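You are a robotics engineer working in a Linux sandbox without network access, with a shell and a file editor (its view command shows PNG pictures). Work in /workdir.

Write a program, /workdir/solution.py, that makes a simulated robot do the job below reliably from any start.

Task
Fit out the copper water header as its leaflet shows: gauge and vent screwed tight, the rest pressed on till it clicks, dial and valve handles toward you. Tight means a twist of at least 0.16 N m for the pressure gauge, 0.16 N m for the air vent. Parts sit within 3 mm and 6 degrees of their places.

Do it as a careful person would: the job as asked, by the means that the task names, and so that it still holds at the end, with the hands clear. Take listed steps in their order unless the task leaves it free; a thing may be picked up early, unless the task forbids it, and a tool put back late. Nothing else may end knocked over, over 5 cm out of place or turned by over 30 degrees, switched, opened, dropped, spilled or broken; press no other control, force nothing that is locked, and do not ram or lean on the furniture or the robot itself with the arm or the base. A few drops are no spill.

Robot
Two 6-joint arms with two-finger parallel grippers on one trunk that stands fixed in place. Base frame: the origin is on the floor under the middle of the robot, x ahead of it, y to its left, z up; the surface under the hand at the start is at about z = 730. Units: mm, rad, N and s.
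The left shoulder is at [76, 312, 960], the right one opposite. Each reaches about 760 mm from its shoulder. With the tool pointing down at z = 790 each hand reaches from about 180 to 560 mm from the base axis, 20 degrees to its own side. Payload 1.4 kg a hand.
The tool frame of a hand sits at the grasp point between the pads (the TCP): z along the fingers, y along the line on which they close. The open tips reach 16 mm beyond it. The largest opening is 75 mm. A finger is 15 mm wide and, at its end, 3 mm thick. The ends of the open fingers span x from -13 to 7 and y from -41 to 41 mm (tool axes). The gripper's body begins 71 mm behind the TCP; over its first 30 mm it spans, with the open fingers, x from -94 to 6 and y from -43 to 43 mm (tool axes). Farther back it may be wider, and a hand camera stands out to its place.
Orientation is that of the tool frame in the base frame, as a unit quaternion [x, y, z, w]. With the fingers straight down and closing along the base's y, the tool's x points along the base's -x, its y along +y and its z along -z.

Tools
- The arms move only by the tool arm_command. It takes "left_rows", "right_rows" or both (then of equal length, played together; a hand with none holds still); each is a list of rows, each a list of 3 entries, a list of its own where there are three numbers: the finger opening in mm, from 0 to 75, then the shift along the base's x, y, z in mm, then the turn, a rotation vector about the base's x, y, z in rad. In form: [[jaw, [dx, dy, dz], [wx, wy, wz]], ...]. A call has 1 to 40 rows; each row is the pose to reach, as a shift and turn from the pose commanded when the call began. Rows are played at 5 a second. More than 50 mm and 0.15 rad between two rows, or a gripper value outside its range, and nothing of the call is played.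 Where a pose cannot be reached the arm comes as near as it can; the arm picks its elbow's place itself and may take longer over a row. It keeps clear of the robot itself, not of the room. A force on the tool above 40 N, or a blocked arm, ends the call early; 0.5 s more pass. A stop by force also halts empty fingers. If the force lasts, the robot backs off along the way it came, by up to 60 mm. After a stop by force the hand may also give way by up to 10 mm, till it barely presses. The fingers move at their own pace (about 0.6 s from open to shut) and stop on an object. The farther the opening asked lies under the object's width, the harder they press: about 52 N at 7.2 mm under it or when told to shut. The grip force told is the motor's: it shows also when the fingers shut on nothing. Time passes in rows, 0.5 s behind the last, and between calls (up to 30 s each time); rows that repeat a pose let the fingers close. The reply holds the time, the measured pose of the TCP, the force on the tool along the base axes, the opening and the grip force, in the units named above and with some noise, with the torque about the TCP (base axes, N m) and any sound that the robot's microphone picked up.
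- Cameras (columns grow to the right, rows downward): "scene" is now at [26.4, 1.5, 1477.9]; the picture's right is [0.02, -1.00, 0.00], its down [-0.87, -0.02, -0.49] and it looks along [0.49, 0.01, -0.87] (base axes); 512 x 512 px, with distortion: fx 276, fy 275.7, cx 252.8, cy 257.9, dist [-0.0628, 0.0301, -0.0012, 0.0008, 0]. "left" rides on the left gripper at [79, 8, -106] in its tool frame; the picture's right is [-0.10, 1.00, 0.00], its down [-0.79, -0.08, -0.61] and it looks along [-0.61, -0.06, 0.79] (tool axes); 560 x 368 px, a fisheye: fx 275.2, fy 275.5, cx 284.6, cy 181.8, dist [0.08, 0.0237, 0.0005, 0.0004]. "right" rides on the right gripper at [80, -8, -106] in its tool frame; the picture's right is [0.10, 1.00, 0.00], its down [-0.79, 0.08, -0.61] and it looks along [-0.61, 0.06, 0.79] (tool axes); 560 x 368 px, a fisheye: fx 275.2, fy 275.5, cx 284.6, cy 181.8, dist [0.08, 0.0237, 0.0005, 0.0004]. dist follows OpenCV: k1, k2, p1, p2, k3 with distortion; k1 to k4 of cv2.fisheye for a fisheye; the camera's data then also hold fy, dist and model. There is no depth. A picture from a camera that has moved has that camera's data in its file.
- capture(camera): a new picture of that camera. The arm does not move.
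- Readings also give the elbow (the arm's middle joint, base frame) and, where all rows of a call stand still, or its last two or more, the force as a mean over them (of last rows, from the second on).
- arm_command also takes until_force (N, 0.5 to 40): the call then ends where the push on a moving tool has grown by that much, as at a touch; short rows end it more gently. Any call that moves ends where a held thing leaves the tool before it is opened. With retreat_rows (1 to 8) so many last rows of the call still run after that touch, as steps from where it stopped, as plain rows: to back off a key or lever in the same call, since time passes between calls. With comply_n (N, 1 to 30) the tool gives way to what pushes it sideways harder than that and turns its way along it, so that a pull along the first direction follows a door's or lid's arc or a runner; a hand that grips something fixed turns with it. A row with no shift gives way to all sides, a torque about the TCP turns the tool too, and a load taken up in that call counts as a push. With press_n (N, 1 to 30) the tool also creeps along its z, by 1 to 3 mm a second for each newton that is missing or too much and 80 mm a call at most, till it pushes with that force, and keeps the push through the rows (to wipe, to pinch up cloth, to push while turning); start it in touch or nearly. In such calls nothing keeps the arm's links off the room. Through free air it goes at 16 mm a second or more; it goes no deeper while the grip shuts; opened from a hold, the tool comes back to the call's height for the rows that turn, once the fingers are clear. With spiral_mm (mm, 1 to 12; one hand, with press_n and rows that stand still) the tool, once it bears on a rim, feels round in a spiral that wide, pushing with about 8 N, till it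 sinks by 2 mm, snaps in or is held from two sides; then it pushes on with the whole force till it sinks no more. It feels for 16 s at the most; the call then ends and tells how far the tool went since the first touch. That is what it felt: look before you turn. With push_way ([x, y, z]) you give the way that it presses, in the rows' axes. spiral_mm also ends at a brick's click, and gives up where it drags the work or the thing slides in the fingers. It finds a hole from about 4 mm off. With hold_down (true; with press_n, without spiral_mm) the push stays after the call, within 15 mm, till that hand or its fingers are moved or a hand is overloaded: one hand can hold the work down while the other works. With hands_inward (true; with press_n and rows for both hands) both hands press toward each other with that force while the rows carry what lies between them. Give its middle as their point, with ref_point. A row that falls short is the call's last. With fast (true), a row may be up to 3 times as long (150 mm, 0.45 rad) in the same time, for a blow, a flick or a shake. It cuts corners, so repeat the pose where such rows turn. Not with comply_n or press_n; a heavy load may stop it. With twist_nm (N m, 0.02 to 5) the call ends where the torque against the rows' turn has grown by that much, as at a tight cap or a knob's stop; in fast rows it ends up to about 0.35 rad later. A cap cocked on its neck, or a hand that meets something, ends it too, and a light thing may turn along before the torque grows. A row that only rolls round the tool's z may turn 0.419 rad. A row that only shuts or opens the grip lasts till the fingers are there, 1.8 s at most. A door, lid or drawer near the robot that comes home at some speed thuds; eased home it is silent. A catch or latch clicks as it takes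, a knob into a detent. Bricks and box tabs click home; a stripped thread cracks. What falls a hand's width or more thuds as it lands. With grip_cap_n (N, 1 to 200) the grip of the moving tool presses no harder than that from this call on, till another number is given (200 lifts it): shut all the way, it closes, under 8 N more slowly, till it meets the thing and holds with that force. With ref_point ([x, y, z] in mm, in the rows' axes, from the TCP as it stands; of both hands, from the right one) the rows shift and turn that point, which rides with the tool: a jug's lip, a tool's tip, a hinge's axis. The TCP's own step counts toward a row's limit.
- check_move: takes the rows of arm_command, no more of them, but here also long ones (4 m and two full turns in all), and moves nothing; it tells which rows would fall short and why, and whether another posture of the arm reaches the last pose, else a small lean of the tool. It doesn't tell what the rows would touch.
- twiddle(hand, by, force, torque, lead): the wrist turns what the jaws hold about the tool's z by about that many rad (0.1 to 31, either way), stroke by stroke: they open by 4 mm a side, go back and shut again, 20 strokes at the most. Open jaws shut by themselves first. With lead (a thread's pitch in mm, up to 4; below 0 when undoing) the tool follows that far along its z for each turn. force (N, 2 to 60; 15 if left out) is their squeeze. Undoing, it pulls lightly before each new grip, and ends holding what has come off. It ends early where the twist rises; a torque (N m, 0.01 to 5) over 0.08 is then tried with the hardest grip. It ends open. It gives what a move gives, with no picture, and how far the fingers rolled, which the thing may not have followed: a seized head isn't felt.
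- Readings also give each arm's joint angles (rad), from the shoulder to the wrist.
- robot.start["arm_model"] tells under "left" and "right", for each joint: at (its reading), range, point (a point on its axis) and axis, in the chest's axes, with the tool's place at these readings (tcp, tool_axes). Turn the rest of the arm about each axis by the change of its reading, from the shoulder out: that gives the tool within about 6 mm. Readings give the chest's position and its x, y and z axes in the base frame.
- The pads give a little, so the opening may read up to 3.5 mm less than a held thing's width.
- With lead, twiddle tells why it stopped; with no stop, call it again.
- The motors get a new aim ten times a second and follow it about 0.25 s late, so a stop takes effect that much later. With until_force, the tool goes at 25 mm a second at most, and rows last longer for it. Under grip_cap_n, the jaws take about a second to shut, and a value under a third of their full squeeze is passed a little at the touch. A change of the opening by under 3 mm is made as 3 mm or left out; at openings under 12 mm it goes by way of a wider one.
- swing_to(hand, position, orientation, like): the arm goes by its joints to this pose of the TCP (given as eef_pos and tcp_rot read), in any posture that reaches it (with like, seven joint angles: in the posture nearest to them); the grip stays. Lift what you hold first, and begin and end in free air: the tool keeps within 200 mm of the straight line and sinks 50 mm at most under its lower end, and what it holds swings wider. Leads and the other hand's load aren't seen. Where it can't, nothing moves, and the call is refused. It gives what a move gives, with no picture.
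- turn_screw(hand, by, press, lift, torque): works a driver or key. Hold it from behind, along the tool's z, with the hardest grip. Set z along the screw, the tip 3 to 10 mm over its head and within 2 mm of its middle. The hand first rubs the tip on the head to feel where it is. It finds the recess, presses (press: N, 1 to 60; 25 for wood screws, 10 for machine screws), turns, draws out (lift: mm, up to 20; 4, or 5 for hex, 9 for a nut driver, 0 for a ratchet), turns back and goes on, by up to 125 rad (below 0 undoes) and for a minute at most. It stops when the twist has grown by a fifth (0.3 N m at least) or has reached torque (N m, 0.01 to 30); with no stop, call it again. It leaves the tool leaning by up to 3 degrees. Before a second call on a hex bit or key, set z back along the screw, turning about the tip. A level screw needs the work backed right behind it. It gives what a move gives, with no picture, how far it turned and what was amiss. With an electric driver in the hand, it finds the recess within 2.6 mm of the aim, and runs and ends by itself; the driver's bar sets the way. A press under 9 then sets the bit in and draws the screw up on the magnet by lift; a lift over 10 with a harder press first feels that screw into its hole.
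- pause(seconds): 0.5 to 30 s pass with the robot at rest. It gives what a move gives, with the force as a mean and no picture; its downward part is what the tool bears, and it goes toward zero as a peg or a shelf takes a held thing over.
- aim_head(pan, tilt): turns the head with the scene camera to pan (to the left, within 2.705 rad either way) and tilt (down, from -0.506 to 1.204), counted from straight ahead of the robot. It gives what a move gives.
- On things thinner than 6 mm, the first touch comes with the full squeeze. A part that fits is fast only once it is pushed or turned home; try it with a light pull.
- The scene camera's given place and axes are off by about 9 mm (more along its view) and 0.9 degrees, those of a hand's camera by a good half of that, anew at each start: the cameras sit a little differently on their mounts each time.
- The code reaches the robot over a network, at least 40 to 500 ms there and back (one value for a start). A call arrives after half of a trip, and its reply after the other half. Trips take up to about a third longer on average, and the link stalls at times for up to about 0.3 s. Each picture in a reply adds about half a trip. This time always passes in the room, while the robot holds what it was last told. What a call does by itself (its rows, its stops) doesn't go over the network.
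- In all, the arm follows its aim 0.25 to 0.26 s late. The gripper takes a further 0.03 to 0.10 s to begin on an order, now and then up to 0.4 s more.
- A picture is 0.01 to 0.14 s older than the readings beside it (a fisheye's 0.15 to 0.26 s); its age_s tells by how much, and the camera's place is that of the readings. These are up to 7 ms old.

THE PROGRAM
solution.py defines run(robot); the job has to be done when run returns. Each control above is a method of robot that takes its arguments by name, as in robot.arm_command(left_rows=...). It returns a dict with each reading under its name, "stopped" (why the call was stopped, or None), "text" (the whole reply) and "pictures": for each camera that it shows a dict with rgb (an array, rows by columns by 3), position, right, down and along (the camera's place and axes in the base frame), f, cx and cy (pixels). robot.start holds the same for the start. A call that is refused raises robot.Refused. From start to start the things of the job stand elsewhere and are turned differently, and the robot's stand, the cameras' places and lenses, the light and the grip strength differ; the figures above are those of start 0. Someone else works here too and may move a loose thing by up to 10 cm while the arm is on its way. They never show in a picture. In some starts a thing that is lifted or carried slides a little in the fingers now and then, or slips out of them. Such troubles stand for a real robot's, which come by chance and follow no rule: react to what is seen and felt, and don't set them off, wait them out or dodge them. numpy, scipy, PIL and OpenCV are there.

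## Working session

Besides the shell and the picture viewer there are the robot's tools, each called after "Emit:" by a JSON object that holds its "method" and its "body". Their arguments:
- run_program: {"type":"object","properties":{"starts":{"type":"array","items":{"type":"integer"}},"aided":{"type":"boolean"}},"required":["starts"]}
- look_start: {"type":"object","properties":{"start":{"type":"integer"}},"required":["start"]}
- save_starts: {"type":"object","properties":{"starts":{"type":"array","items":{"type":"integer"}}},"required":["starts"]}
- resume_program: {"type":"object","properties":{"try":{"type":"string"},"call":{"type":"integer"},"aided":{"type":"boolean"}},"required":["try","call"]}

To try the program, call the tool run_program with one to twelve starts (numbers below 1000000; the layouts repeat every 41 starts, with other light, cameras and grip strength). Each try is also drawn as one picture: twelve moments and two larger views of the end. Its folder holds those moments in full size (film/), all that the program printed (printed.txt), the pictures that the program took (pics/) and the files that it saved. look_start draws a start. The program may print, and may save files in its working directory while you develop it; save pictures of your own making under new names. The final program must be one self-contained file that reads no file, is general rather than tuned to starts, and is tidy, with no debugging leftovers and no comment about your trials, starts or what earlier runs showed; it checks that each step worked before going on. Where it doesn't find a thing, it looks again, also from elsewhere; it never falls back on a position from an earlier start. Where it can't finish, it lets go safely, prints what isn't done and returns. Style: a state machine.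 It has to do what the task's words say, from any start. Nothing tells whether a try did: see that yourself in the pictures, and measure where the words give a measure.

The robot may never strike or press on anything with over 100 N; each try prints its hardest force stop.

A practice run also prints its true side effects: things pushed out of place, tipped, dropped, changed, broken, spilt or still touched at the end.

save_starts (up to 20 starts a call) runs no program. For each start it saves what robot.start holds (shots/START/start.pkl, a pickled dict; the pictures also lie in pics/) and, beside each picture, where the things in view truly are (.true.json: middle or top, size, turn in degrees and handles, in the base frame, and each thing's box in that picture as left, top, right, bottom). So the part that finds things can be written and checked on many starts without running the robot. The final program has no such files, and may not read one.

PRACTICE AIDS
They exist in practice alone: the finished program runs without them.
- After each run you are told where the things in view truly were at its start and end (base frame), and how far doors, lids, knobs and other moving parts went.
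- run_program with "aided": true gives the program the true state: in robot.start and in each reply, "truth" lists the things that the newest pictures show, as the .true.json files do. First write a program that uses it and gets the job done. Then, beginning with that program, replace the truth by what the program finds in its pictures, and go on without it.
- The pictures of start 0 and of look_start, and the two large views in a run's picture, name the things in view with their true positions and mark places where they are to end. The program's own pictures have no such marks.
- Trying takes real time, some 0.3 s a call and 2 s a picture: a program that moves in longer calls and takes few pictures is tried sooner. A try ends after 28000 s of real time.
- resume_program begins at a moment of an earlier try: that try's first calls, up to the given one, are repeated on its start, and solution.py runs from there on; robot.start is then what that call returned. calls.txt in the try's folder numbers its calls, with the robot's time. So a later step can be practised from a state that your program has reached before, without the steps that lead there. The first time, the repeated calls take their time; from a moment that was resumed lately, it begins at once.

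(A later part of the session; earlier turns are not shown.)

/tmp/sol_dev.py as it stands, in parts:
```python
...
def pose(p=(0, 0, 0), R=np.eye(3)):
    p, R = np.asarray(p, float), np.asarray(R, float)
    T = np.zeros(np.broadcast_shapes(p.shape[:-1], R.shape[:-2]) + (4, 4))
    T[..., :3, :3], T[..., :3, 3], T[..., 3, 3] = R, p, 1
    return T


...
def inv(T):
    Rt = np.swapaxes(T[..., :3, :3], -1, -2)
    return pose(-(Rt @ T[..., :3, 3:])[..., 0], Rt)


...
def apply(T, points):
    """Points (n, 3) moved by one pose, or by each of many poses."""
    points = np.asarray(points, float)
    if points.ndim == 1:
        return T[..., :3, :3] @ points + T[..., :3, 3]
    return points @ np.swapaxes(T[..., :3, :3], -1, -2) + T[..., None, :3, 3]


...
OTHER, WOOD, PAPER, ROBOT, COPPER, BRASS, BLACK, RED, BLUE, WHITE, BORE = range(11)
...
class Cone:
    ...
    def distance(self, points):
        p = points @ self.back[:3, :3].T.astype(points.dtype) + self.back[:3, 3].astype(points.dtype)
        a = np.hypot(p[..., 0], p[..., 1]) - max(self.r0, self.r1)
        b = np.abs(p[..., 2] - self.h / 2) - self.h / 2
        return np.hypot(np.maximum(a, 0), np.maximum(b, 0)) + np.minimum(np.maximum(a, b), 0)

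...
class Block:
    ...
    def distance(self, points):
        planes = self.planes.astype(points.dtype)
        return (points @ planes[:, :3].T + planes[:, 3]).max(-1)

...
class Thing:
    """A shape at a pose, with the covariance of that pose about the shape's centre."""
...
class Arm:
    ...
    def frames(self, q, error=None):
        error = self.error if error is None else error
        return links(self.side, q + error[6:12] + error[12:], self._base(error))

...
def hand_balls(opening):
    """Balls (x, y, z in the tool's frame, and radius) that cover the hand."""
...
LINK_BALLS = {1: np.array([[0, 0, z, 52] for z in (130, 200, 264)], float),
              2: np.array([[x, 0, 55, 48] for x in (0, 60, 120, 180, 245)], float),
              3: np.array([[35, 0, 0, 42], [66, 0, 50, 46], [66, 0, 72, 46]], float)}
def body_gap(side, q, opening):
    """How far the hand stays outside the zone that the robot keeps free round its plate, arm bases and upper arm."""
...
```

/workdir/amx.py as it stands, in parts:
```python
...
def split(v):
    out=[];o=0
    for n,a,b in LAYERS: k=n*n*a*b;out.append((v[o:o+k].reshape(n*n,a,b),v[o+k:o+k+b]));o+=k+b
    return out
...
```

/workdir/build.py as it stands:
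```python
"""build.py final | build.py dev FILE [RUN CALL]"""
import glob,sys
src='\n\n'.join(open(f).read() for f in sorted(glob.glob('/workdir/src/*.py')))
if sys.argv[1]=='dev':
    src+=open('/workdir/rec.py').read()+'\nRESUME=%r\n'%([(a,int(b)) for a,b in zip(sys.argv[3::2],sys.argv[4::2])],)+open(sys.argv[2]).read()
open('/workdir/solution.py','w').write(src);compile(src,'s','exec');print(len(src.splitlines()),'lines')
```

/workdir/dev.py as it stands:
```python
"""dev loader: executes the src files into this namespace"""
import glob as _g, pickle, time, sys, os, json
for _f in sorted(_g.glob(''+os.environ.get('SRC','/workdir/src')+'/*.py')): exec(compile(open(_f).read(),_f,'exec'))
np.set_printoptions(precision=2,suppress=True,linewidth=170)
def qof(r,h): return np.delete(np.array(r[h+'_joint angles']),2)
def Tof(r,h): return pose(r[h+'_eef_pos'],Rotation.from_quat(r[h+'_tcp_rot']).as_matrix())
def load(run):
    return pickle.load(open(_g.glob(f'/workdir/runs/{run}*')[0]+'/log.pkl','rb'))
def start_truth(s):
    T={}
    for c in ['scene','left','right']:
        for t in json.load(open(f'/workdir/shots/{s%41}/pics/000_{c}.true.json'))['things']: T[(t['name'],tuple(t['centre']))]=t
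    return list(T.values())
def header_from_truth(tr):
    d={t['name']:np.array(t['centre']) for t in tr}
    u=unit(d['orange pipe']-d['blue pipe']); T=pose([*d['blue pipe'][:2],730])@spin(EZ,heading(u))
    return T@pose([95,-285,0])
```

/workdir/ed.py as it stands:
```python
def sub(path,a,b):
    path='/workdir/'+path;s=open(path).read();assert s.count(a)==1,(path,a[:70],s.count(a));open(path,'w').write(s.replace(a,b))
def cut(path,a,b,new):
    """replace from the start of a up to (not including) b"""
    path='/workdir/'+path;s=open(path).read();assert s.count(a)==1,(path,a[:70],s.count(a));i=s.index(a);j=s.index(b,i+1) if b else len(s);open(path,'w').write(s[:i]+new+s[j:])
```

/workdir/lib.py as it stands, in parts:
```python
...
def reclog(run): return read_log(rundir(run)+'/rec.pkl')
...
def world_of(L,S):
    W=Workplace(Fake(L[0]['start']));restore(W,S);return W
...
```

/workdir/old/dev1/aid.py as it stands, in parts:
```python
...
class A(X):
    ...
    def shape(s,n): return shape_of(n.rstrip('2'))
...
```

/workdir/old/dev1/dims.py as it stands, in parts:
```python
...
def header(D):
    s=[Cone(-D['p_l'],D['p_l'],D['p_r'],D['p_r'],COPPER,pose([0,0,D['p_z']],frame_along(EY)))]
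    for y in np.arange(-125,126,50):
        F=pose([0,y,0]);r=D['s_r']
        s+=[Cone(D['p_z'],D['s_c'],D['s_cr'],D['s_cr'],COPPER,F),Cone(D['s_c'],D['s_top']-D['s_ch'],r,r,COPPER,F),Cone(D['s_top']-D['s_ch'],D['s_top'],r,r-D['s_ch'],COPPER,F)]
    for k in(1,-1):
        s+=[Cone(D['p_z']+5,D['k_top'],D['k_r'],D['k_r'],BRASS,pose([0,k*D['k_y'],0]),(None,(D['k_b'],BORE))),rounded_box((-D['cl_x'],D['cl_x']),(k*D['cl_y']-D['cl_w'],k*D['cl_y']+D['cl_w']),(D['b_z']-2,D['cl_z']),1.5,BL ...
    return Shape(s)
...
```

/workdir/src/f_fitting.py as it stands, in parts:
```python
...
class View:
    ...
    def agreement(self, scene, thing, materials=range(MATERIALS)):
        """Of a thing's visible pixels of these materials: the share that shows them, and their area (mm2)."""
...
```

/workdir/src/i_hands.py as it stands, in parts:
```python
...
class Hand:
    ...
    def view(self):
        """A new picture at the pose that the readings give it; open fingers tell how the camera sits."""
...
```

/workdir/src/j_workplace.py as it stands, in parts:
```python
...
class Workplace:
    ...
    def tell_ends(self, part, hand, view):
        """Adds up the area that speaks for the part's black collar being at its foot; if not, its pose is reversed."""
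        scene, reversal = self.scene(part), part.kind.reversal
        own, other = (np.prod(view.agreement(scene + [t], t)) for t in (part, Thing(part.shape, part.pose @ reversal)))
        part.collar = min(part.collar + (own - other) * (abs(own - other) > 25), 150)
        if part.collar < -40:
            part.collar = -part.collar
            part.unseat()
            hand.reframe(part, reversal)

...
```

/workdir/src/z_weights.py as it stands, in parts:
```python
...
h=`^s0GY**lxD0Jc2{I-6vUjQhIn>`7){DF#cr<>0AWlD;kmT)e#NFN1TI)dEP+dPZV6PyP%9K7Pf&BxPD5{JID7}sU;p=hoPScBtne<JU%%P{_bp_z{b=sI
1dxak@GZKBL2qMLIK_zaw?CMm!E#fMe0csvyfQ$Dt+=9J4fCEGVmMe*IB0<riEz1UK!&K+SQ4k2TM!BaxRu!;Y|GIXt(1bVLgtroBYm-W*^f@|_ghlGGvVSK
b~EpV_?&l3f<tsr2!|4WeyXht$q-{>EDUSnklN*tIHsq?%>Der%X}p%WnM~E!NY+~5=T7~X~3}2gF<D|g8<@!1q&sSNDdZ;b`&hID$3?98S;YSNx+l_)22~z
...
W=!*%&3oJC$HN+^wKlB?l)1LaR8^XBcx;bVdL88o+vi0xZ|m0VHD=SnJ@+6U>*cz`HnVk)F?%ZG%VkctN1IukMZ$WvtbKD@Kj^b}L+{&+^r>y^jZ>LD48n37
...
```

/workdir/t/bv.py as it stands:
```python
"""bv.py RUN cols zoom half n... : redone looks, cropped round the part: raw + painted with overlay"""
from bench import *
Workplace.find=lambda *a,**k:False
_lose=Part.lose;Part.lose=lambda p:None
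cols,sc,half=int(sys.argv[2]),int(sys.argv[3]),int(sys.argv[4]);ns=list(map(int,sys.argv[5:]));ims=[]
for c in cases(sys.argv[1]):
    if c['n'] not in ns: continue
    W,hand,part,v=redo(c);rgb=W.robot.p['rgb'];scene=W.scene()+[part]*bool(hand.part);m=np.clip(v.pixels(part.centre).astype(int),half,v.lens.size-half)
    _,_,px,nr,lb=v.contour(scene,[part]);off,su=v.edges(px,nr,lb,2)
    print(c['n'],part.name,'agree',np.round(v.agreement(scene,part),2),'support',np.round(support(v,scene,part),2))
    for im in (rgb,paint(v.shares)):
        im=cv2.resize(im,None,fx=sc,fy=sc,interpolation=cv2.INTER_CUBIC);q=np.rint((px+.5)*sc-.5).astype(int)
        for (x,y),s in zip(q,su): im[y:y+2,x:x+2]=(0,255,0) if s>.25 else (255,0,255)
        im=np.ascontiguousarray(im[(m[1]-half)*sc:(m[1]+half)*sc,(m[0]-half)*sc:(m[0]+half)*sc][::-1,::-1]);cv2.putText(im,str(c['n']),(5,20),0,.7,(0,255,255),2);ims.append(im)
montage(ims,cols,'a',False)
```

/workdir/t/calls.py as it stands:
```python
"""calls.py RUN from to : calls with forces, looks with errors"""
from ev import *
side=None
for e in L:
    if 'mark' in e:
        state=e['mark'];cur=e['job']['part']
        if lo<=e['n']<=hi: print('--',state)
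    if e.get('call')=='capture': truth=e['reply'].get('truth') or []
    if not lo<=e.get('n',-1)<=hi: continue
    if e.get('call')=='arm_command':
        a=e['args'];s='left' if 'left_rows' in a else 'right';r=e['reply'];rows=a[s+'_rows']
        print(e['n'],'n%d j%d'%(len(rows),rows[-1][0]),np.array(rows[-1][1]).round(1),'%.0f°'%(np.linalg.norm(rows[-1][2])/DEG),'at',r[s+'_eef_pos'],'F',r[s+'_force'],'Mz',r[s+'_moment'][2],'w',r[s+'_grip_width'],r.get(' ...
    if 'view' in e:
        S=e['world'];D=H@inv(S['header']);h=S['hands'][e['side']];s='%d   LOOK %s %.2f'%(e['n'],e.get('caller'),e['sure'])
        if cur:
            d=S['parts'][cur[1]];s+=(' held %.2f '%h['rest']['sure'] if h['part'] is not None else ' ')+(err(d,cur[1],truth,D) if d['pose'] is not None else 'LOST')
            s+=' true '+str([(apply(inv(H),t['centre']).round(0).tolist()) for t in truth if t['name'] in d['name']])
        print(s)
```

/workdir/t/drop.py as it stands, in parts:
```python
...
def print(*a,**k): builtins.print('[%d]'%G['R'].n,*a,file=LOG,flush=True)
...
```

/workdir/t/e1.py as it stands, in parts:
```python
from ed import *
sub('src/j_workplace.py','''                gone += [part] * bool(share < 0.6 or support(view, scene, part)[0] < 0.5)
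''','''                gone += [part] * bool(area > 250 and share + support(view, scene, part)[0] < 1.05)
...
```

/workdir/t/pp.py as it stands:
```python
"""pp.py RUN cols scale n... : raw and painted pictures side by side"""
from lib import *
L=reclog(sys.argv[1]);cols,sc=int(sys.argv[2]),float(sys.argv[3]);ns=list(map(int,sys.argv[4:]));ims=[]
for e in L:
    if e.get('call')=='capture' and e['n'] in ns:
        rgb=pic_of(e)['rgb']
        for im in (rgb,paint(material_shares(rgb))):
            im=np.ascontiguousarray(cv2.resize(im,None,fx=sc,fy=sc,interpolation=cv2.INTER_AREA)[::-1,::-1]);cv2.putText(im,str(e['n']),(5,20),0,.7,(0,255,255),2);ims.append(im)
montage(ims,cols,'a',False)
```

```bash
cd /workdir && ./py t/bv.py 064_start359 4 4 40 659 669 684 686;  ./py t/ev.py 064_start359 650 720 | cut -c1-130 | head -24
```

```text
659 outer stop cap agree [  0.73 797.11] support [  0.57 131.  ]
669 outer stop cap agree [  0.82 186.73] support [ 0.38 71.  ]
684 outer stop cap agree [  0.72 425.16] support [  0.3 193. ]
652 SEEK look_at l sure 0.40 inner stop cap LOST
657 PICK follow r sure 0.55 outer stop cap [-1.32 -1.42 -2.1 ] tilt 95.9/90.0 foot -1
659 PICK follow r sure 0.57 outer stop cap [-1.77 -1.96 -1.84] tilt 96.5/90.0 foot -1
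667 PICK pick r sure 0.83 outer stop cap held 0.38 [-1.42 -2.83 -0.65] tilt 97.9/89.0 foot 23
669 CARRY watch_load r sure 0.61 outer stop cap held 0.38 [ 0.23 -2.16 -0.98] tilt 90.7/97.0 foot 21
674 PUT_DOWN let_go r sure 0.83 outer stop cap [ 0.11 -0.73 -0.1 ] tilt 90.3/90.0 foot -4
677 PICK follow r sure 0.86 outer stop cap [-0.35  0.09 -0.08] tilt 91.8/90.0 foot -4
679 PICK follow r sure 0.74 outer stop cap [-0.25  0.19  0.02] tilt 91.8/90.0 foot -4
684 PICK pick r sure 0.95 outer stop cap held 0.30 [-0.38  0.38 -0.42] tilt 91.9/90.0 foot 25
687 CARRY watch_load r sure 0.87 outer stop cap held 0.20 [0.18 0.43 0.63] tilt 179.1/179.0 foot 29
689 RECOVER recover r sure 0.89 outer stop cap held 0.59 [-0.07  1.18 -0.2 ] tilt 178.8/179.0 foot 28
692 CARRY watch_load r sure 0.94 outer stop cap held 0.52 [-0.26 -0.01  0.3 ] tilt 89.5/91.0 foot 25
699 PUT_DOWN let_go r sure 0.83 outer stop cap [-0.38 -0.14 -0.07] tilt 89.7/90.0 foot -5
702 PICK follow r sure 0.90 outer stop cap [-0.19 -0.38 -0.3 ] tilt 89.3/90.0 foot -5
704 PICK follow r sure 0.90 outer stop cap [-0.18 -0.26 -0.51] tilt 89.4/90.0 foot -5
710 SEEK look_at r sure 0.94 outer stop cap LOST
712 SEEK look_at r sure 0.93 outer stop cap LOST
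716 PICK follow l sure 0.85 outer stop cap [ 0.42  1.18 -0.39] tilt 90.2/90.0 foot -2
718 PICK follow l sure 0.98 outer stop cap [ 0.56  1.01 -0.73] tilt 89.8/90.0 foot -2
```

```bash
cd /workdir && cat > /tmp/e.py <<'EOF'
from ed import *
f='src/j_workplace.py'
cut(f,'''        """Adds up the area that speaks for the part's black''','''            part.collar = -part.collar''','''        """Adds up the area that speaks for the part's collar and bore being at its foot; if not, reverses its pose."""
        scene, reversal = self.scene(part), part.kind.reversal
        own, other = (np.prod(view.agreement(scene + [t], t, (BLACK, BORE)))
                      for t in (part, Thing(part.shape, part.pose @ reversal)))
        part.collar = min(part.collar + (own - other) * (abs(own - other) > 12), 70)
        if part.collar < -30:
''')
EOF
PYTHONPATH=. ./py /tmp/e.py; cat t/dr.py | head -30; ./py t/dr.py 064_start357 064_start360 064_start359 064_start338 064_start335 2>&1 | grep -v " ok" | cut -c1-170 | head -60
```

```text
"""dr.py RUN... : outcomes of the deliberate drops"""
from lib import *
import re
out=[]
for run in sys.argv[1:]:
    L=reclog(run);st=int(run.split('start')[1]);H=header_from_truth(start_truth(st));Hi=inv(H)
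    marks=[e for e in L if 'mark' in e];names=[p.name for p in kit()]
    drops=[(int(m[1]),m[2],np.array(m[3].split(),float)) for l in open(rundir(run)+'/log.txt') if (m:=re.match(r'\[(\d+)\] DROP (.*) at \[(.*)\]',l))]
    for k,(n,name,at) in enumerate(drops):
        i=names.index(name);end=next((d[0] for d in drops[k+1:] if d[1]==name),10**6)
        ms=[m for m in marks if n<=m['n']<end];mine=[m for m in ms if m['job']['part'] and m['job']['part'][1]==i]
        ok=end<10**6 or marks[-1]['world']['parts'][i]['fitted']
        first=next((m for m in ms if m['world']['parts'][i]['pose'] is not None),None)
        b=None if first is None else apply(inv(first['world']['header']),apply(first['world']['parts'][i]['pose'],kind_of(name.split()[-1]).middle))
        seq=''.join({'SEEK':'s','SHOVE':'V','PICK':'p','RECOVER':'!','PUT_DOWN':'d','SET_ON':'o','PRESS':'P','PUSH_HOME':'H','SCREW':'W','UNSCREW':'U','LAY_DOWN':'L'}.get(m['mark'],'') for m in mine)[1:]
        out.append(dict(run=run,n=n,name=name,at=at,b=b,ok=ok,seq=seq))
pickle.dump(out,open('/tmp/drops.pkl','wb'))
for o in out:
    if not o['ok'] or len(o['seq'])>11: print(o['run'][9:],o['n'],o['name'],o['at'].astype(int).tolist(),None if o['b'] is None else o['b'].round().astype(int).tolist(),'ok' if o['ok'] else 'FAIL',o['seq'])
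357 545 inner stop cap [-11, 64, 122] None FAIL sss
357 1854 red valve [-16, 127, 130] None FAIL sss
357 1964 orange pipe [-50, -37, 195] None FAIL sss
357 2173 blue pipe [-7, 164, 203] None FAIL sss
360 328 air vent [-10, -187, 128] [-150, -66, 28] FAIL sssp!p!p!p!p!p!p!p!p!p!p!p!
360 665 inner stop cap [-5, 23, 118] None FAIL sss
360 1398 white valve [-22, -15, 128] None FAIL sss
360 1504 orange pipe [13, -60, 194] [175, 9, 8] FAIL sVsVsVsVsVsVsVsss
359 482 air vent [-14, -198, 123] [-146, -259, 29] FAIL sssp!V!V!V!V!V!
359 860 inner stop cap [2, -9, 131] [-109, 381, 21] FAIL sss
359 1481 red valve [-60, 126, 139] [-169, 164, 13] FAIL spdp!ssssssss
359 1765 white pipe [-22, 18, 192] [-181, 93, 8] FAIL ssVsV!sVsVsV!VsV!VsVssV!VsVsV
359 1886 blue pipe [-7, 34, 191] None FAIL sss
338 828 inner stop cap [-13, 15, 123] None FAIL sss
338 928 outer stop cap [-53, -128, 121] None FAIL 
338 1646 red pipe [59, 144, 232] None FAIL sss
335 113 pressure gauge [-4, 196, 131] [-28, 390, 42] FAIL sssp!
335 450 outer stop cap [-23, -138, 133] None FAIL sss
335 547 inner stop cap [-5, 34, 118] None FAIL sss
335 887 white valve [-31, 4, 126] None FAIL sss
335 1288 orange pipe [-29, 17, 189] None FAIL sss
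```

```bash
cd /workdir && cat > /tmp/q.py <<'EOF'
from lib import *
for run,n,name in (('064_start357',545,'cap'),('064_start360',665,'cap'),('064_start360',1398,'white valve'),('064_start359',860,'cap'),('064_start338',828,'cap'),('064_start335',450,'cap'),('064_start335',547,'cap'),('064_start359',1481,'red valve')):
    L=reclog(run);st=int(run.split('start')[1]);H=header_from_truth(start_truth(st));print(run,n,name);last=None
    for e in L:
        if e.get('call')=='capture' and n<e['n']<n+130:
            s=[(apply(inv(H),t['centre']).round().astype(int).tolist(),t['tilt']) for t in e['reply'].get('truth') or [] if name in t['name']]
            if s and s!=last: print('  ',e['n'],s);last=s
EOF
PYTHONPATH=. ./py /tmp/q.py 2>&1 | cut -c1-120 | head -70
```

```text
Traceback (most recent call last):
  File "/tmp/q.py", line 1, in <module>
    from lib import *
  File "/workdir/lib.py", line 2, in <module>
    from dev import *
  File "/workdir/dev.py", line 3, in <module>
    for _f in sorted(_g.glob(''+os.environ.get('SRC','/workdir/src')+'/*.py')): exec(compile(open(_f).read(),_f,'exec'))
                                                                                ~~~~^^^^^^^^^^^^^^^^^^^^^^^^^^^^^^^^^^^^
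  File "/workdir/src/a_geom.py", line 7, in <module>
    import cv2
ModuleNotFoundError: No module named 'cv2'
```

```bash
cd /workdir && cat py; ./py /tmp/q.py 2>&1 | cut -c1-120 | head -70
```

```text
#!/bin/bash
export OMP_NUM_THREADS=1 OPENBLAS_NUM_THREADS=1 PYTHONPATH=/workdir:$PYTHONPATH
exec python "$@"
064_start357 545 cap
   548 [([-406, -78, -671], 90), ([71, -172, 15], 180)]
   567 [([-407, -78, -671], 90), ([71, -172, 15], 180)]
   636 [([-407, -78, -671], 90), ([69, -190, 15], 180)]
   648 [([-407, -78, -671], 90), ([68, -191, 43], 180)]
   650 [([-407, -78, -671], 90), ([-107, 40, 42], 178)]
   655 [([-407, -78, -671], 90), ([-105, 40, 15], 180)]
   659 [([-408, -78, -671], 90), ([-105, 40, 15], 180)]
   663 [([-408, -78, -671], 90), ([-107, 40, 44], 180)]
   665 [([-408, -78, -671], 90), ([-106, 39, 42], 178)]
   671 [([-408, -78, -671], 90), ([-103, 42, 15], 180)]
064_start360 665 cap
   668 [([-152, -55, 15], 0), ([0, -125, 75], 0)]
064_start360 1398 white valve
   1401 [([-463, 192, -673], 90)]
064_start359 860 cap
   863 [([-359, -67, -669], 180), ([0, -125, 75], 0)]
064_start338 828 cap
   831 [([-338, -932, -717], 90), ([-50, -225, 13], 90)]
   910 [([-338, -932, -717], 90), ([-52, -225, 41], 90)]
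   912 [([-338, -932, -717], 90), ([-118, -178, 41], 5)]
   918 [([-338, -932, -717], 90), ([-118, -182, 15], 0)]
   926 [([-338, -932, -717], 90), ([-118, -182, 43], 0)]
   931 [([-338, -932, -717], 90), ([-204, -179, 13], 90)]
064_start335 450 cap
   454 [([-117, 146, 15], 0), ([-450, -131, -577], 90)]
   545 [([-117, 146, 44], 0), ([-450, -131, -577], 90)]
   550 [([-174, -117, -717], 90), ([-450, -131, -577], 90)]
   552 [([-190, -192, -717], 90), ([-450, -131, -577], 90)]
064_start335 547 cap
   550 [([-174, -117, -717], 90), ([-450, -131, -577], 90)]
   552 [([-190, -192, -717], 90), ([-450, -131, -577], 90)]
064_start359 1481 red valve
   1484 [([-168, 168, 11], 90)]
   1496 [([-168, 168, 39], 90)]
   1498 [([-114, 83, 39], 91)]
   1504 [([-109, 81, 11], 90)]
   1513 [([-109, 80, 39], 90)]
   1517 [([-206, 95, 11], 90)]
```

```bash
cd /workdir && cat t/one.py; ./py - <<'EOF'
from lib import *
for run,a,b in(('064_start357',600,645),('064_start357',1535,1570),('064_start344',548,556)):
    print(run,[(e['n'],e['mark']) for e in reclog(run) if 'mark' in e and a<=e['n']<=b])
EOF
timeout 500 ./py t/sim.py '[5]' 0 2>&1 | tail -5
```

```text
def run(robot):
    J=begin(robot,RESUME);R=J.world.robot;state=State[R.label];k=0
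    while state is not State.DONE:
        mark(J,state.name,False)
        try: new=J.step(state)
        except Exception: print('CRASH [%d]'%R.n,traceback.format_exc()[-900:]);break
        if new is State.RECOVER: print('  ^ [%d]'%R.n,J.part and J.part.name)
        if J.troubles>12 and new is State.RECOVER: print('too many troubles');break
        k+=1
        if state is State.CHECK and J.part.fitted or k>25: break
        state=new
    mark(J,'END')
064_start357 [(625, 'CHOOSE'), (625, 'SHOVE'), (634, 'CHOOSE'), (634, 'SEEK'), (638, 'CHOOSE'), (638, 'PICK')]
064_start357 [(1542, 'CARRY'), (1544, 'RECOVER'), (1545, 'CHOOSE'), (1545, 'SEEK'), (1549, 'CHOOSE'), (1549, 'PICK'), (1561, 'CARRY'), (1563, 'RECOVER'), (1564, 'CHOOSE'), (1564, 'SEEK'), (1568, 'CHOOSE'), (1568, 'PICK')]
064_start344 [(548, 'RECOVER'), (549, 'CHOOSE'), (549, 'SEEK'), (553, 'CHOOSE'), (553, 'PICK')]
    ~~~~~~~~~~~~~~~~^^^^^^^^^^^^^^^^^^^^^^^^^^^^^^^^^^^^^^^^^^^^^^^^^^^^^^^^^^^^^^^^^^^^^^^^^^^
  File "/workdir/src/j_workplace.py", line 299, in tell_front
    view.expect(self.scene(part))
    ^^^^^^^^^^^
AttributeError: type object 'V' has no attribute 'expect'
```

```bash
cd /workdir && grep -n "Workplace\.\w* *=" t/sim.py | head -5; sed -i '0,/^Workplace\./s//Workplace.tell_front=lambda *a:None\nWorkplace./' t/sim.py; timeout 550 ./py t/sim.py '[5]' 0 2>&1 | tail -3; ./py build.py dev t/one.py 064_start357 638 064_start357 1568 064_start344 553
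```

```text
42:Workplace.look=look;Job.inspect=lambda J:State.FINISH
The header is fitted out.
5  pg:Rm_L^L15 av:R_R^R15 oc:L37 ic:R30 ov:Lms^R22 wv:R^R22 bv:Ls_R^L14 rv:R_L^L14 op:L30 wp:L30 bp:L22 rp:L30 | views 10 calls 525 pics 171 71s
3996 lines
```

Emit:
{"method": "resume_program", "body": {"try": "064_start357", "call": 638, "aided": true}}

```text
start 357: the program ran to its end; ended at 1736 s after 87 calls; force stops 0; side effects: none; picture: runs/065_start357/film.png
truly, at the start (base frame, mm): red valve middle [376.0, 8.0, 741.0], turned 134.0 degrees; red pipe middle [515.0, 165.0, 781.0], turned 90.0 degrees; blue valve middle [347.0, 217.0, 741.0], turned -36.0 degrees; blue pipe middle [415.0, 165.0, 781.0], turned 90.0 degrees; white valve middle [365.0, -188.0, 741.0], turned 164.0 degrees; white pipe middle [465.0, 165.0, 781.0], turned 90.0 degrees; orange valve middle [600.0, -44.0, 741.0], turned -109.0 degrees; orange pipe middle [565.0, 165.0, 781.0], turned 90.0 degrees; stop cap middle [353.0, 96.0, 745.0], turned -116.0 degrees; stop cap middle [361.0, -267.0, 745.0], turned -102.0 degrees; pressure gauge middle [461.0, -96.0, 748.0], turned 163.0 degrees; air vent middle [364.0, -352.0, 746.0], turned -63.0 degrees; clear cover middle [370.0, 457.0, 746.0], turned -90.0 degrees; thumb nut middle [405.0, 285.0, 737.0], turned 90.0 degrees; turntable base middle [485.0, 457.0, 758.0], turned -90.0 degrees; thumb nut middle [475.0, 285.0, 737.0], turned 90.0 degrees
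truly, at the end (base frame, mm): red valve middle [376.0, 9.0, 741.0], turned 135.0 degrees; red pipe middle [515.0, 165.0, 781.0], turned 90.0 degrees; blue valve middle [347.0, 217.0, 741.0], turned -36.0 degrees; blue pipe middle [415.0, 165.0, 781.0], turned 90.0 degrees; white valve middle [365.0, -188.0, 741.0], turned 164.0 degrees; white pipe middle [465.0, 165.0, 781.0], turned 90.0 degrees; orange valve middle [600.0, -44.0, 741.0], turned -109.0 degrees; orange pipe middle [565.0, 165.0, 781.0], turned 90.0 degrees; stop cap middle [102.0, -198.0, 59.0], turned 85.0 degrees; stop cap middle [510.0, -245.0, 805.0], turned -44.0 degrees; pressure gauge middle [510.0, 70.0, 823.0], turned -90.0 degrees; air vent middle [510.0, -310.0, 821.0], turned 145.0 degrees; leaflet middle [803.0, -199.0, 863.0], turned -94.0 degrees; clear cover middle [370.0, 457.0, 746.0], turned -90.0 degrees
resume ('064_start357', 638) 1538.2
[638] CHOOSE t=1538 real=8 cpu=9 pics=0
[638] PICK t=1538 real=8 cpu=10 pics=0
PICK: the outer stop cap isn't where it was.
  ^ [640] outer stop cap
[640] RECOVER t=1549 real=22 cpu=12 pics=1
[641] CHOOSE t=1553 real=26 cpu=12 pics=1
[641] PICK t=1553 real=30 cpu=16 pics=1
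[650] CARRY t=1572 real=62 cpu=18 pics=4
[652] PUT_DOWN t=1583 real=86 cpu=20 pics=5
[658] CHOOSE t=1593 real=104 cpu=20 pics=6
[658] PICK t=1593 real=109 cpu=26 pics=6
[667] CARRY t=1617 real=146 cpu=29 pics=9
[670] PUT_DOWN t=1631 real=178 cpu=30 pics=10
[676] CHOOSE t=1641 real=197 cpu=31 pics=11
[676] PICK t=1641 real=204 cpu=38 pics=11
[685] CARRY t=1662 real=239 cpu=40 pics=14
[688] PUT_DOWN t=1675 real=267 cpu=41 pics=15
[695] CHOOSE t=1686 real=289 cpu=42 pics=16
[695] PICK t=1686 real=290 cpu=43 pics=16
[705] CARRY t=1703 real=319 cpu=45 pics=19
[707] SET_ON t=1709 real=331 cpu=46 pics=20
[717] PRESS t=1724 real=363 cpu=47 pics=21
[725] CHECK t=1735 real=384 cpu=48 pics=22
[725] END t=1735 real=384 cpu=48 pics=22
```

Emit:
{"method": "resume_program", "body": {"try": "064_start357", "call": 1568, "aided": true}}

```text
start 357: the program ran to its end; ended at 3482 s after 94 calls; force stops 1, the hardest at 46 N; side effects: none; picture: runs/066_start357/film.png
truly, at the start (base frame, mm): red valve middle [376.0, 8.0, 741.0], turned 134.0 degrees; red pipe middle [515.0, 165.0, 781.0], turned 90.0 degrees; blue valve middle [347.0, 217.0, 741.0], turned -36.0 degrees; blue pipe middle [415.0, 165.0, 781.0], turned 90.0 degrees; white valve middle [365.0, -188.0, 741.0], turned 164.0 degrees; white pipe middle [465.0, 165.0, 781.0], turned 90.0 degrees; orange valve middle [600.0, -44.0, 741.0], turned -109.0 degrees; orange pipe middle [565.0, 165.0, 781.0], turned 90.0 degrees; stop cap middle [353.0, 96.0, 745.0], turned -116.0 degrees; stop cap middle [361.0, -267.0, 745.0], turned -102.0 degrees; pressure gauge middle [461.0, -96.0, 748.0], turned 163.0 degrees; air vent middle [364.0, -352.0, 746.0], turned -63.0 degrees; clear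 cover middle [370.0, 457.0, 746.0], turned -90.0 degrees; thumb nut middle [405.0, 285.0, 737.0], turned 90.0 degrees; turntable base middle [485.0, 457.0, 758.0], turned -90.0 degrees; thumb nut middle [475.0, 285.0, 737.0], turned 90.0 degrees
truly, at the end (base frame, mm): red valve middle [360.0, 20.0, 741.0], turned 126.0 degrees; red pipe middle [515.0, 165.0, 781.0], turned 90.0 degrees; blue valve middle [347.0, 217.0, 741.0], turned -36.0 degrees; blue pipe middle [415.0, 165.0, 781.0], turned 90.0 degrees; white valve middle [505.0, -145.0, 822.0], turned -90.0 degrees; white pipe middle [465.0, 165.0, 781.0], turned 90.0 degrees; orange valve middle [436.0, 5.0, 741.0], turned 105.0 degrees; orange pipe middle [565.0, 165.0, 781.0], turned 90.0 degrees; pressure gauge middle [510.0, 70.0, 823.0], turned -90.0 degrees; air vent middle [510.0, -310.0, 821.0], turned 145.0 degrees; leaflet middle [803.0, -199.0, 863.0], turned -94.0 degrees; clear cover middle [370.0, 457.0, 746.0], turned -90.0 degrees; thumb nut middle [475.0, 285.0, 737.0], turned 90.0 degrees; thumb nut middle [405.0, 285.0, 737.0], turned 90.0 degrees; red crank middle [585.0, 277.0, 745.0], turned -90.0 degrees
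resume ('064_start357', 1568) 3263.9
[1568] CHOOSE t=3264 real=8 cpu=9 pics=0
[1568] PICK t=3264 real=8 cpu=10 pics=0
PICK: the white valve isn't where it was.
  ^ [1570] white valve
[1570] RECOVER t=3279 real=33 cpu=13 pics=1
[1571] CHOOSE t=3284 real=39 cpu=13 pics=1
[1571] SEEK t=3284 real=39 cpu=13 pics=1
[1575] CHOOSE t=3292 real=52 cpu=16 pics=3
[1575] PICK t=3292 real=53 cpu=17 pics=3
PICK: the right hand met something.
  ^ [1581] white valve
[1581] RECOVER t=3307 real=71 cpu=18 pics=4
[1583] CHOOSE t=3311 real=76 cpu=18 pics=4
[1583] PICK t=3311 real=77 cpu=19 pics=4
PICK: the fingers didn't get the white valve.
  ^ [1594] white valve
[1594] RECOVER t=3341 real=112 cpu=22 pics=6
RECOVER: the left hand was stopped.
  ^ [1596] white valve
[1596] RECOVER t=3343 real=115 cpu=22 pics=6
[1598] CHOOSE t=3347 real=119 cpu=22 pics=6
[1598] PICK t=3347 real=120 cpu=23 pics=6
PICK: the white valve isn't where it was.
  ^ [1601] white valve
[1601] RECOVER t=3356 real=135 cpu=28 pics=7
[1602] CHOOSE t=3363 real=141 cpu=28 pics=7
[1602] PICK t=3363 real=142 cpu=29 pics=7
[1612] CARRY t=3391 real=179 cpu=34 pics=10
[1614] PUT_DOWN t=3403 real=200 cpu=35 pics=11
[1621] CHOOSE t=3414 real=222 cpu=36 pics=12
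[1621] PICK t=3414 real=223 cpu=36 pics=12
[1629] CARRY t=3430 real=252 cpu=39 pics=15
[1631] SET_ON t=3436 real=266 cpu=40 pics=16
[1645] PRESS t=3458 real=308 cpu=43 pics=18
[1660] CHECK t=3478 real=351 cpu=45 pics=20
[1662] END t=3482 real=358 cpu=46 pics=21
```

Emit:
{"method": "resume_program", "body": {"try": "064_start344", "call": 553, "aided": true}}

```text
start 344: the program ran to its end; ended at 1374 s after 31 calls; force stops 0; side effects: wm vent on the floor; picture: runs/067_start344/film.png
truly, at the start (base frame, mm): red valve middle [556.0, -13.0, 741.0], turned -153.0 degrees; red pipe middle [415.0, 315.0, 781.0], turned 90.0 degrees; blue valve middle [550.0, 95.0, 741.0], turned -80.0 degrees; blue pipe middle [315.0, 315.0, 781.0], turned 90.0 degrees; white valve middle [228.0, 279.0, 741.0], turned 4.0 degrees; white pipe middle [365.0, 315.0, 781.0], turned 90.0 degrees; orange valve middle [336.0, 67.0, 741.0], turned -12.0 degrees; orange pipe middle [465.0, 315.0, 781.0], turned 90.0 degrees; stop cap middle [475.0, -20.0, 745.0], turned 153.0 degrees; stop cap middle [574.0, -190.0, 745.0], turned 166.0 degrees; pressure gauge middle [238.0, -176.0, 741.0], turned 2.0 degrees; air vent middle [266.0, -73.0, 746.0], turned -2.0 degrees; thumb nut middle [305.0, 435.0, 737.0], turned 90.0 degrees; thumb nut middle [375.0, 435.0, 737.0], turned 90.0 degrees; red crank middle [485.0, 427.0, 745.0], turned -90.0 degrees
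truly, at the end (base frame, mm): red valve middle [556.0, -12.0, 741.0], turned -152.0 degrees; red pipe middle [415.0, 315.0, 781.0], turned 90.0 degrees; blue valve middle [550.0, 95.0, 741.0], turned -80.0 degrees; blue pipe middle [315.0, 315.0, 781.0], turned 90.0 degrees; white valve middle [228.0, 279.0, 741.0], turned 4.0 degrees; white pipe middle [365.0, 315.0, 781.0], turned 90.0 degrees; orange valve middle [268.0, 52.0, 741.0], turned 101.0 degrees; orange pipe middle [465.0, 315.0, 781.0], turned 90.0 degrees; stop cap middle [357.0, -174.0, 743.0], turned 175.0 degrees; stop cap middle [410.0, 55.0, 805.0], turned -158.0 degrees; pressure gauge middle [410.0, 220.0, 823.0], turned -90.0 degrees; air vent middle [92.0, -358.0, 16.0], turned -168.0 degrees; leaflet middle [723.0, 25.0, 863.0], turned -94.0 degrees; clear cover middle [270.0, 607.0, 746.0], turned -90.0 degrees; thumb nut middle [305.0, 435.0, 737.0], turned 90.0 degrees; red crank middle [485.0, 427.0, 745.0], turned -90.0 degrees
resume ('064_start344', 553) 1312.2
[553] CHOOSE t=1312 real=7 cpu=8 pics=0
[553] PICK t=1312 real=18 cpu=20 pics=0
[563] CARRY t=1344 real=51 cpu=22 pics=3
[565] SET_ON t=1350 real=63 cpu=23 pics=4
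[577] PRESS t=1365 real=92 cpu=24 pics=5
[584] CHECK t=1374 real=107 cpu=25 pics=6
[584] END t=1374 real=107 cpu=25 pics=6
```

```bash
cd /workdir && ./py t/calls.py 066_start357 1568 1612 | cut -c1-200
```

```text
-- CHOOSE
-- PICK
1569 n27 j39 [ -74.6 -120.1  -53.1] 137° at [412.2, -276.0, 816.5] F [1.2, 0.3, 0.0] Mz -0.01 w 39.0  
1570   LOOK follow 0.51 LOST true [[-90.0, 63.0, 11.0]]
-- RECOVER
1571 n4 j39 [-5.8 -1.6 19.4] 1° at [407.5, -276.3, 835.1] F [0.6, -0.1, -1.4] Mz -0.02 w 39.0  
-- CHOOSE
-- SEEK
1572 n13 j75 [26.8 65.4 76.5] 62° at [433.7, -210.6, 912.0] F [-3.7, -0.9, -0.8] Mz 0.03 w 75.0  
1573   LOOK look_at 0.59 LOST true [[-90.0, 63.0, 11.0]]
1574 n12 j75 [-14.4 -22.5 -64.5] 63° at [418.4, -234.0, 847.0] F [3.3, 0.4, -0.1] Mz 0.01 w 75.0  
1575   LOOK look_at 0.96 LOST true [[-90.0, 63.0, 11.0]]
-- CHOOSE
-- PICK
1576 n13 j39 [-45.7 161.2 -49.5] 55° at [372.8, -72.6, 798.0] F [1.8, 0.7, -0.4] Mz 0.02 w 39.0  
1577   LOOK follow 0.86 [-0.81  0.38 -0.04] tilt 89.1/90.0 yaw -1.2 foot -7 true [[-90.0, 63.0, 11.0]]
1578 n4 j39 [  9.9   5.4 -26.8] 1° at [386.5, -64.4, 776.5] F [-2.5, -1.8, 4.2] Mz 0.06 w 38.9  
1579 n2 j39 [-3.8 -2.8 -5.3] 2° at [386.9, -64.0, 775.3] F [-2.5, -2.2, 8.3] Mz 0.06 w 39.0  
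1580 n2 j39 [-4.3 -3.2 -4.1] 2° at [386.7, -63.1, 774.9] F [-1.9, -2.0, 10.2] Mz 0.12 w 39.0  
1581 n2 j39 [-4.1 -4.1 -3.7] 1° at [387.4, -64.1, 774.2] F [-2.5, -1.1, 12.7] Mz 0.08 w 39.0  
-- RECOVER
1582 n2 j39 [4.8 3.1 3. ] 1° at [388.6, -63.6, 774.8] F [-4.2, -3.2, 11.0] Mz 0.04 w 39.0  
1583 n7 j39 [-16.4  -6.4  41.8] 0° at [359.2, -80.1, 802.7] F [1.2, 0.4, -0.9] Mz 0.03 w 39.0  
-- CHOOSE
-- PICK
1584 n26 j39 [-318.6 -464.3  216.1] 117° at [39.3, -546.3, 1018.5] F [0.7, 1.8, -0.9] Mz -0.02 w 39.0  
1585 n40 j39 [ 330.5 -631.  -219.7] 80° at [371.4, -86.9, 800.6] F [-1.7, 3.0, 1.1] Mz 0.02 w 39.3  
1586   LOOK follow 0.87 [-3.08 -1.23  0.3 ] tilt 88.6/90.0 yaw -2.7 foot -7 true [[-84.0, 63.0, 11.0]]
1587 n4 j39 [ 11.2   6.8 -28.1] 6° at [383.7, -79.6, 775.5] F [-2.7, 1.5, 5.8] Mz 0.04 w 39.3  
1588   LOOK follow 0.78 [-2.   -1.07 -0.36] tilt 88.7/90.0 yaw -2.9 foot -7 true [[-84.0, 63.0, 11.0]]
1589 n3 j39 [  6.5   2.7 -19.1] 1° at [393.9, -77.7, 755.8] F [-0.4, -1.1, 1.5] Mz -0.03 w 39.3  
1590 n2 j39 [-3.6  0.3  1.2] 1° at [388.0, -75.5, 754.0] F [-1.5, 3.0, 0.4] Mz 0.01 w 39.3  
1591 n2 j39 [ 2.4 -2.2  3.4] 1° at [389.6, -79.2, 757.0] F [-0.1, 1.5, -0.9] Mz 0.02 w 39.3  
1592 n2 j39 [0.9 1.3 0.6] 1° at [389.7, -77.1, 756.5] F [1.6, -1.5, -0.7] Mz 0.02 w 39.3  
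1593 n2 j39 [ 0.8 -0.9  1.2] 0° at [390.2, -78.1, 757.4] F [-0.3, 0.4, -0.7] Mz -0.01 w 39.3  
1594 n2 j0 [-0. -0.  0.] 0° at [389.9, -78.4, 758.1] F [0.5, 0.1, 0.7] Mz -0.03 w 2.1  
-- RECOVER
1595 n2 j0 [-0.6 -0.4  0.4] 0° at [389.6, -78.8, 758.2] F [-1.2, 1.0, -0.6] Mz -0.01 w 2.1  
1596 n7 j0 [-44.1 -11.4   0.9] 0° at [372.9, -82.2, 758.8] F [1.5, -2.6, 0.0] Mz 0.0 w 0.0  stopped in row 3 (left hand): the held thing left the tool; the commanded pose is now the measured one
-- RECOVER
1597 n3 j0 [  6.3 -13.9   3.7] 4° at [379.6, -95.1, 763.4] F [-0.9, 2.2, -0.3] Mz 0.01 w 0.0  
1598 n7 j0 [-16.8  -2.7  41.3] 0° at [361.9, -98.4, 803.4] F [0.6, -0.4, -2.7] Mz -0.03 w 0.0  
-- CHOOSE
-- PICK
1599 n22 j39 [ 7.9 42.2  2. ] 143° at [370.8, -56.4, 806.2] F [-0.4, 2.9, -0.5] Mz -0.02 w 39.0  
1600 n8 j39 [  3.6 -23.9  -5.9] 39° at [374.5, -80.4, 801.2] F [1.0, -0.2, 1.7] Mz 0.01 w 39.0  
1601   LOOK follow 0.24 [-0.16 -1.18 -1.78] tilt 89.4/90.0 yaw -2.7 foot -5 true [[-68.0, 65.0, 12.0]]
-- RECOVER
1602 n2 j39 [ 1.1 -0.2  1.7] 1° at [375.3, -80.5, 801.6] F [-1.4, 2.1, -0.1] Mz -0.02 w 39.0  
-- CHOOSE
-- PICK
1603 n22 j39 [-42.6 572.2 148.1] 143° at [332.5, 493.6, 948.6] F [-0.1, 0.2, -0.6] Mz -0.04 w 39.0  
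1604 n19 j39 [-292.1   52.7   69.1] 112° at [38.8, 546.4, 1017.8] F [0.2, 1.7, 1.0] Mz -0.03 w 39.0  
1605 n28 j39 [ 350.   505.5 -221.9] 85° at [388.8, -40.1, 797.8] F [-3.2, -3.4, 1.7] Mz -0.06 w 39.0  
1606   LOOK follow 0.92 [ 0.44 -0.16 -1.02] tilt 89.4/90.0 yaw -2.3 foot -5 true [[-68.0, 65.0, 12.0]]
1607 n4 j39 [ 10.8  -1.7 -27.7] 1° at [400.2, -42.1, 770.7] F [1.6, 2.8, 0.3] Mz -0.04 w 39.0  
1608   LOOK follow 0.85 [ 0.33 -0.36 -0.86] tilt 89.4/90.0 yaw -2.2 foot -5 true [[-68.0, 65.0, 12.0]]
1609 n3 j39 [  5.   -2.3 -15.1] 0° at [405.2, -45.3, 754.9] F [-0.7, 0.1, 1.3] Mz 0.0 w 39.0  
1610 n2 j0 [-0.  0.  0.] 0° at [405.0, -45.6, 754.4] F [-0.6, -1.0, 0.8] Mz 0.0 w 24.9  
1611 n5 j0 [ 0.  -0.5 30.2] 0° at [404.5, -46.6, 781.3] F [0.6, -0.3, -2.5] Mz 0.0 w 24.9  
1612   LOOK pick 0.50 held 0.54 [ 0.59 -0.27 -0.76] tilt 89.6/90.0 yaw -0.9 foot 21 true [[-69.0, 63.0, 38.0]]
-- CARRY
```

```bash
cd /workdir && cat > /tmp/q.py <<'EOF'
from lib import *
L=reclog('066_start357');H=header_from_truth(start_truth(357))
m=[e for e in L if 'mark' in e and e['n']==1581][0];W=world_of(L,m['world']);h=W.hands['right'];D=H@inv(W.header.pose)
print([(p.name,None if p.pose is None else apply(D,p.centre).round().tolist()) for p in W.parts])
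T=h.tool;print(T.round(2));b=hand_balls(39);c=apply(T,b[:,:3])
for t in W.scene():
    g=t.shape.distance(apply(inv(t.pose),c))-b[:,3];k=g.argmin();print(getattr(t,'name','fixed'),g[k].round(1),b[k])
print((c[:,2]-730-b[:,3]).min(),b[(c[:,2]-b[:,3]).argmin()])
fr=h.arm.frames(h.q)
for i,b in LINK_BALLS.items(): print(i,(apply(fr[i],b[:,:3])).round(),b[:,3])
print(body_gap('right',h.q,39))
EOF
./py /tmp/q.py; ./py t/pp.py 066_start357 2 1 1577 1588
```

```text
[('pressure gauge', [510.0, 70.0, 813.0]), ('air vent', [510.0, -310.0, 822.0]), ('outer stop cap', [510.0, -245.0, 804.0]), ('inner stop cap', None), ('orange valve', [500.0, -195.0, 817.0]), ('white valve', [422.0, -50.0, 739.0]), ('blue valve', [353.0, 219.0, 740.0]), ('red valve', [369.0, 25.0, 741.0]), ('orange pipe', [565.0, 166.0, 781.0]), ('white pipe', [465.0, 165.0, 781.0]), ('blue pipe', [415.0, 165.0, 781.0]), ('red pipe', [515.0, 166.0, 780.0])]
[[ -0.67  -0.34   0.66 397.33]
 [ -0.23   0.94   0.25 -81.75]
 [ -0.71   0.01  -0.71 767.89]
 [  0.     0.     0.     1.  ]]
fixed 85.0 [  85.    8. -116.   20.]
fixed 85.4 [ -7.42 -21.4    9.     1.9 ]
fixed 64.4 [ -7.42 -21.4    9.     1.9 ]
fixed 273.4 [ -3.3 -20.9  14.    1.4]
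pressure gauge 125.5 [-84.   31.5 -64.   13. ]
air vent 184.1 [-78. -26. -80.  20.]
outer stop cap 158.4 [-84.  -31.5 -64.   13. ]
orange valve 104.9 [-84.  -31.5 -64.   13. ]
white valve 7.7 [  5.9 -20.9  14.    1.4]
blue valve 234.5 [  0.3  35.8 -52.    7. ]
red valve 53.2 [ 5.9 20.9 14.   1.4]
orange pipe 249.5 [-84.   31.5 -64.   13. ]
white pipe 199.4 [-84.   31.5 -64.   13. ]
blue pipe 189.4 [-84.   31.5 -64.   13. ]
red pipe 221.5 [-84.   31.5 -64.   13. ]
22.146232927898247 [  5.9 -20.9  14.    1.4]
1 [[ 138. -258. 1075.]
 [ 163. -237. 1137.]
 [ 185. -217. 1194.]] [52. 52. 52.]
2 [[ 226. -183. 1207.]
 [ 238. -175. 1149.]
 [ 249. -166. 1090.]
 [ 261. -157. 1032.]
 [ 273. -148.  969.]] [48. 48. 48. 48. 48.]
3 [[ 296. -130.  945.]
 [ 340.  -93.  957.]
 [ 352.  -83.  972.]] [42. 46. 46.]
62.82747221451717
```

View /workdir/v/a.png

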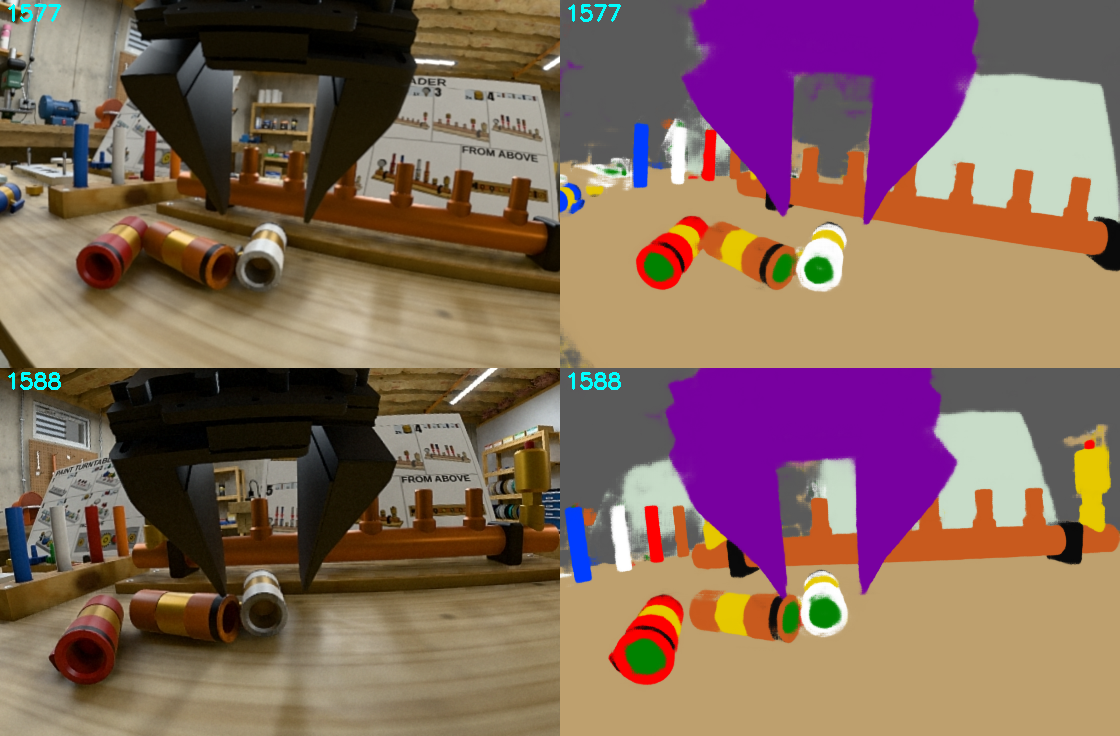

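```bash
cd /workdir && cat > /tmp/q.py <<'EOF'
from lib import *
H=header_from_truth(start_truth(357))
for run,ns in(('064_start357',(1560,1580)),('066_start357',(1560,1580))):
  for e in reclog(run):
    if e.get('call')=='capture' and ns[0]<e['n']<ns[1]: print(run,e['n'],[(t['name'],apply(inv(H),t['centre']).round().astype(int).tolist()) for t in e['reply'].get('truth') or [] if 'valve' in t['name'] or 'cap' in t['name']])
EOF
./py /tmp/q.py | cut -c1-260
```

```text
064_start357 1561 [('red valve', [-145, 140, 11]), ('blue valve', [-163, 337, 11]), ('white valve', [-54, -80, 62]), ('orange valve', [-5, -75, 93]), ('stop cap', [-414, -77, -671]), ('stop cap', [0, -125, 75])]
064_start357 1566 [('red valve', [-145, 140, 11]), ('blue valve', [-163, 337, 11]), ('white valve', [-67, -111, 11]), ('orange valve', [-5, -75, 93]), ('stop cap', [-414, -77, -671]), ('stop cap', [0, -125, 75])]
064_start357 1568 [('red valve', [-145, 140, 11]), ('blue valve', [-163, 337, 11]), ('white valve', [-67, -111, 11]), ('orange valve', [-5, -75, 93]), ('stop cap', [-414, -77, -671]), ('stop cap', [0, -125, 75])]
064_start357 1570 [('red valve', [-145, 140, 11]), ('blue valve', [-163, 337, 11]), ('white valve', [-67, -111, 11]), ('orange valve', [-5, -75, 93]), ('stop cap', [-414, -77, -671]), ('stop cap', [0, -125, 75])]
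064_start357 1572 [('red valve', [-145, 140, 11]), ('blue valve', [-163, 337, 11]), ('white valve', [-67, -111, 11]), ('orange valve', [-5, -75, 93]), ('stop cap', [-414, -77, -671]), ('stop cap', [0, -125, 75])]
064_start357 1576 [('red valve', [-145, 140, 11]), ('blue valve', [-163, 337, 11]), ('white valve', [-68, -110, 39]), ('orange valve', [-5, -75, 93]), ('stop cap', [-414, -77, -671]), ('stop cap', [0, -125, 75])]
064_start357 1578 [('red valve', [-145, 140, 11]), ('blue valve', [-163, 337, 11]), ('white valve', [-99, -119, 56]), ('orange valve', [-5, -75, 93]), ('stop cap', [-414, -77, -671]), ('stop cap', [0, -125, 75])]
066_start357 1570 [('red valve', [-150, 139, 11]), ('blue valve', [-163, 337, 11]), ('white valve', [-90, 63, 11]), ('orange valve', [-117, 98, 11]), ('stop cap', [533, 242, -717])]
066_start357 1573 [('red valve', [-150, 139, 11]), ('blue valve', [-163, 337, 11]), ('white valve', [-90, 63, 11]), ('orange valve', [-117, 98, 11]), ('stop cap', [-414, -77, -671]), ('stop cap', [533, 242, -717])]
066_start357 1575 [('red valve', [-150, 139, 11]), ('blue valve', [-163, 337, 11]), ('white valve', [-90, 63, 11]), ('orange valve', [-117, 98, 11]), ('stop cap', [533, 242, -717])]
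066_start357 1577 [('red valve', [-150, 139, 11]), ('blue valve', [-163, 337, 11]), ('white valve', [-90, 63, 11]), ('orange valve', [-117, 98, 11]), ('stop cap', [533, 242, -717])]
```

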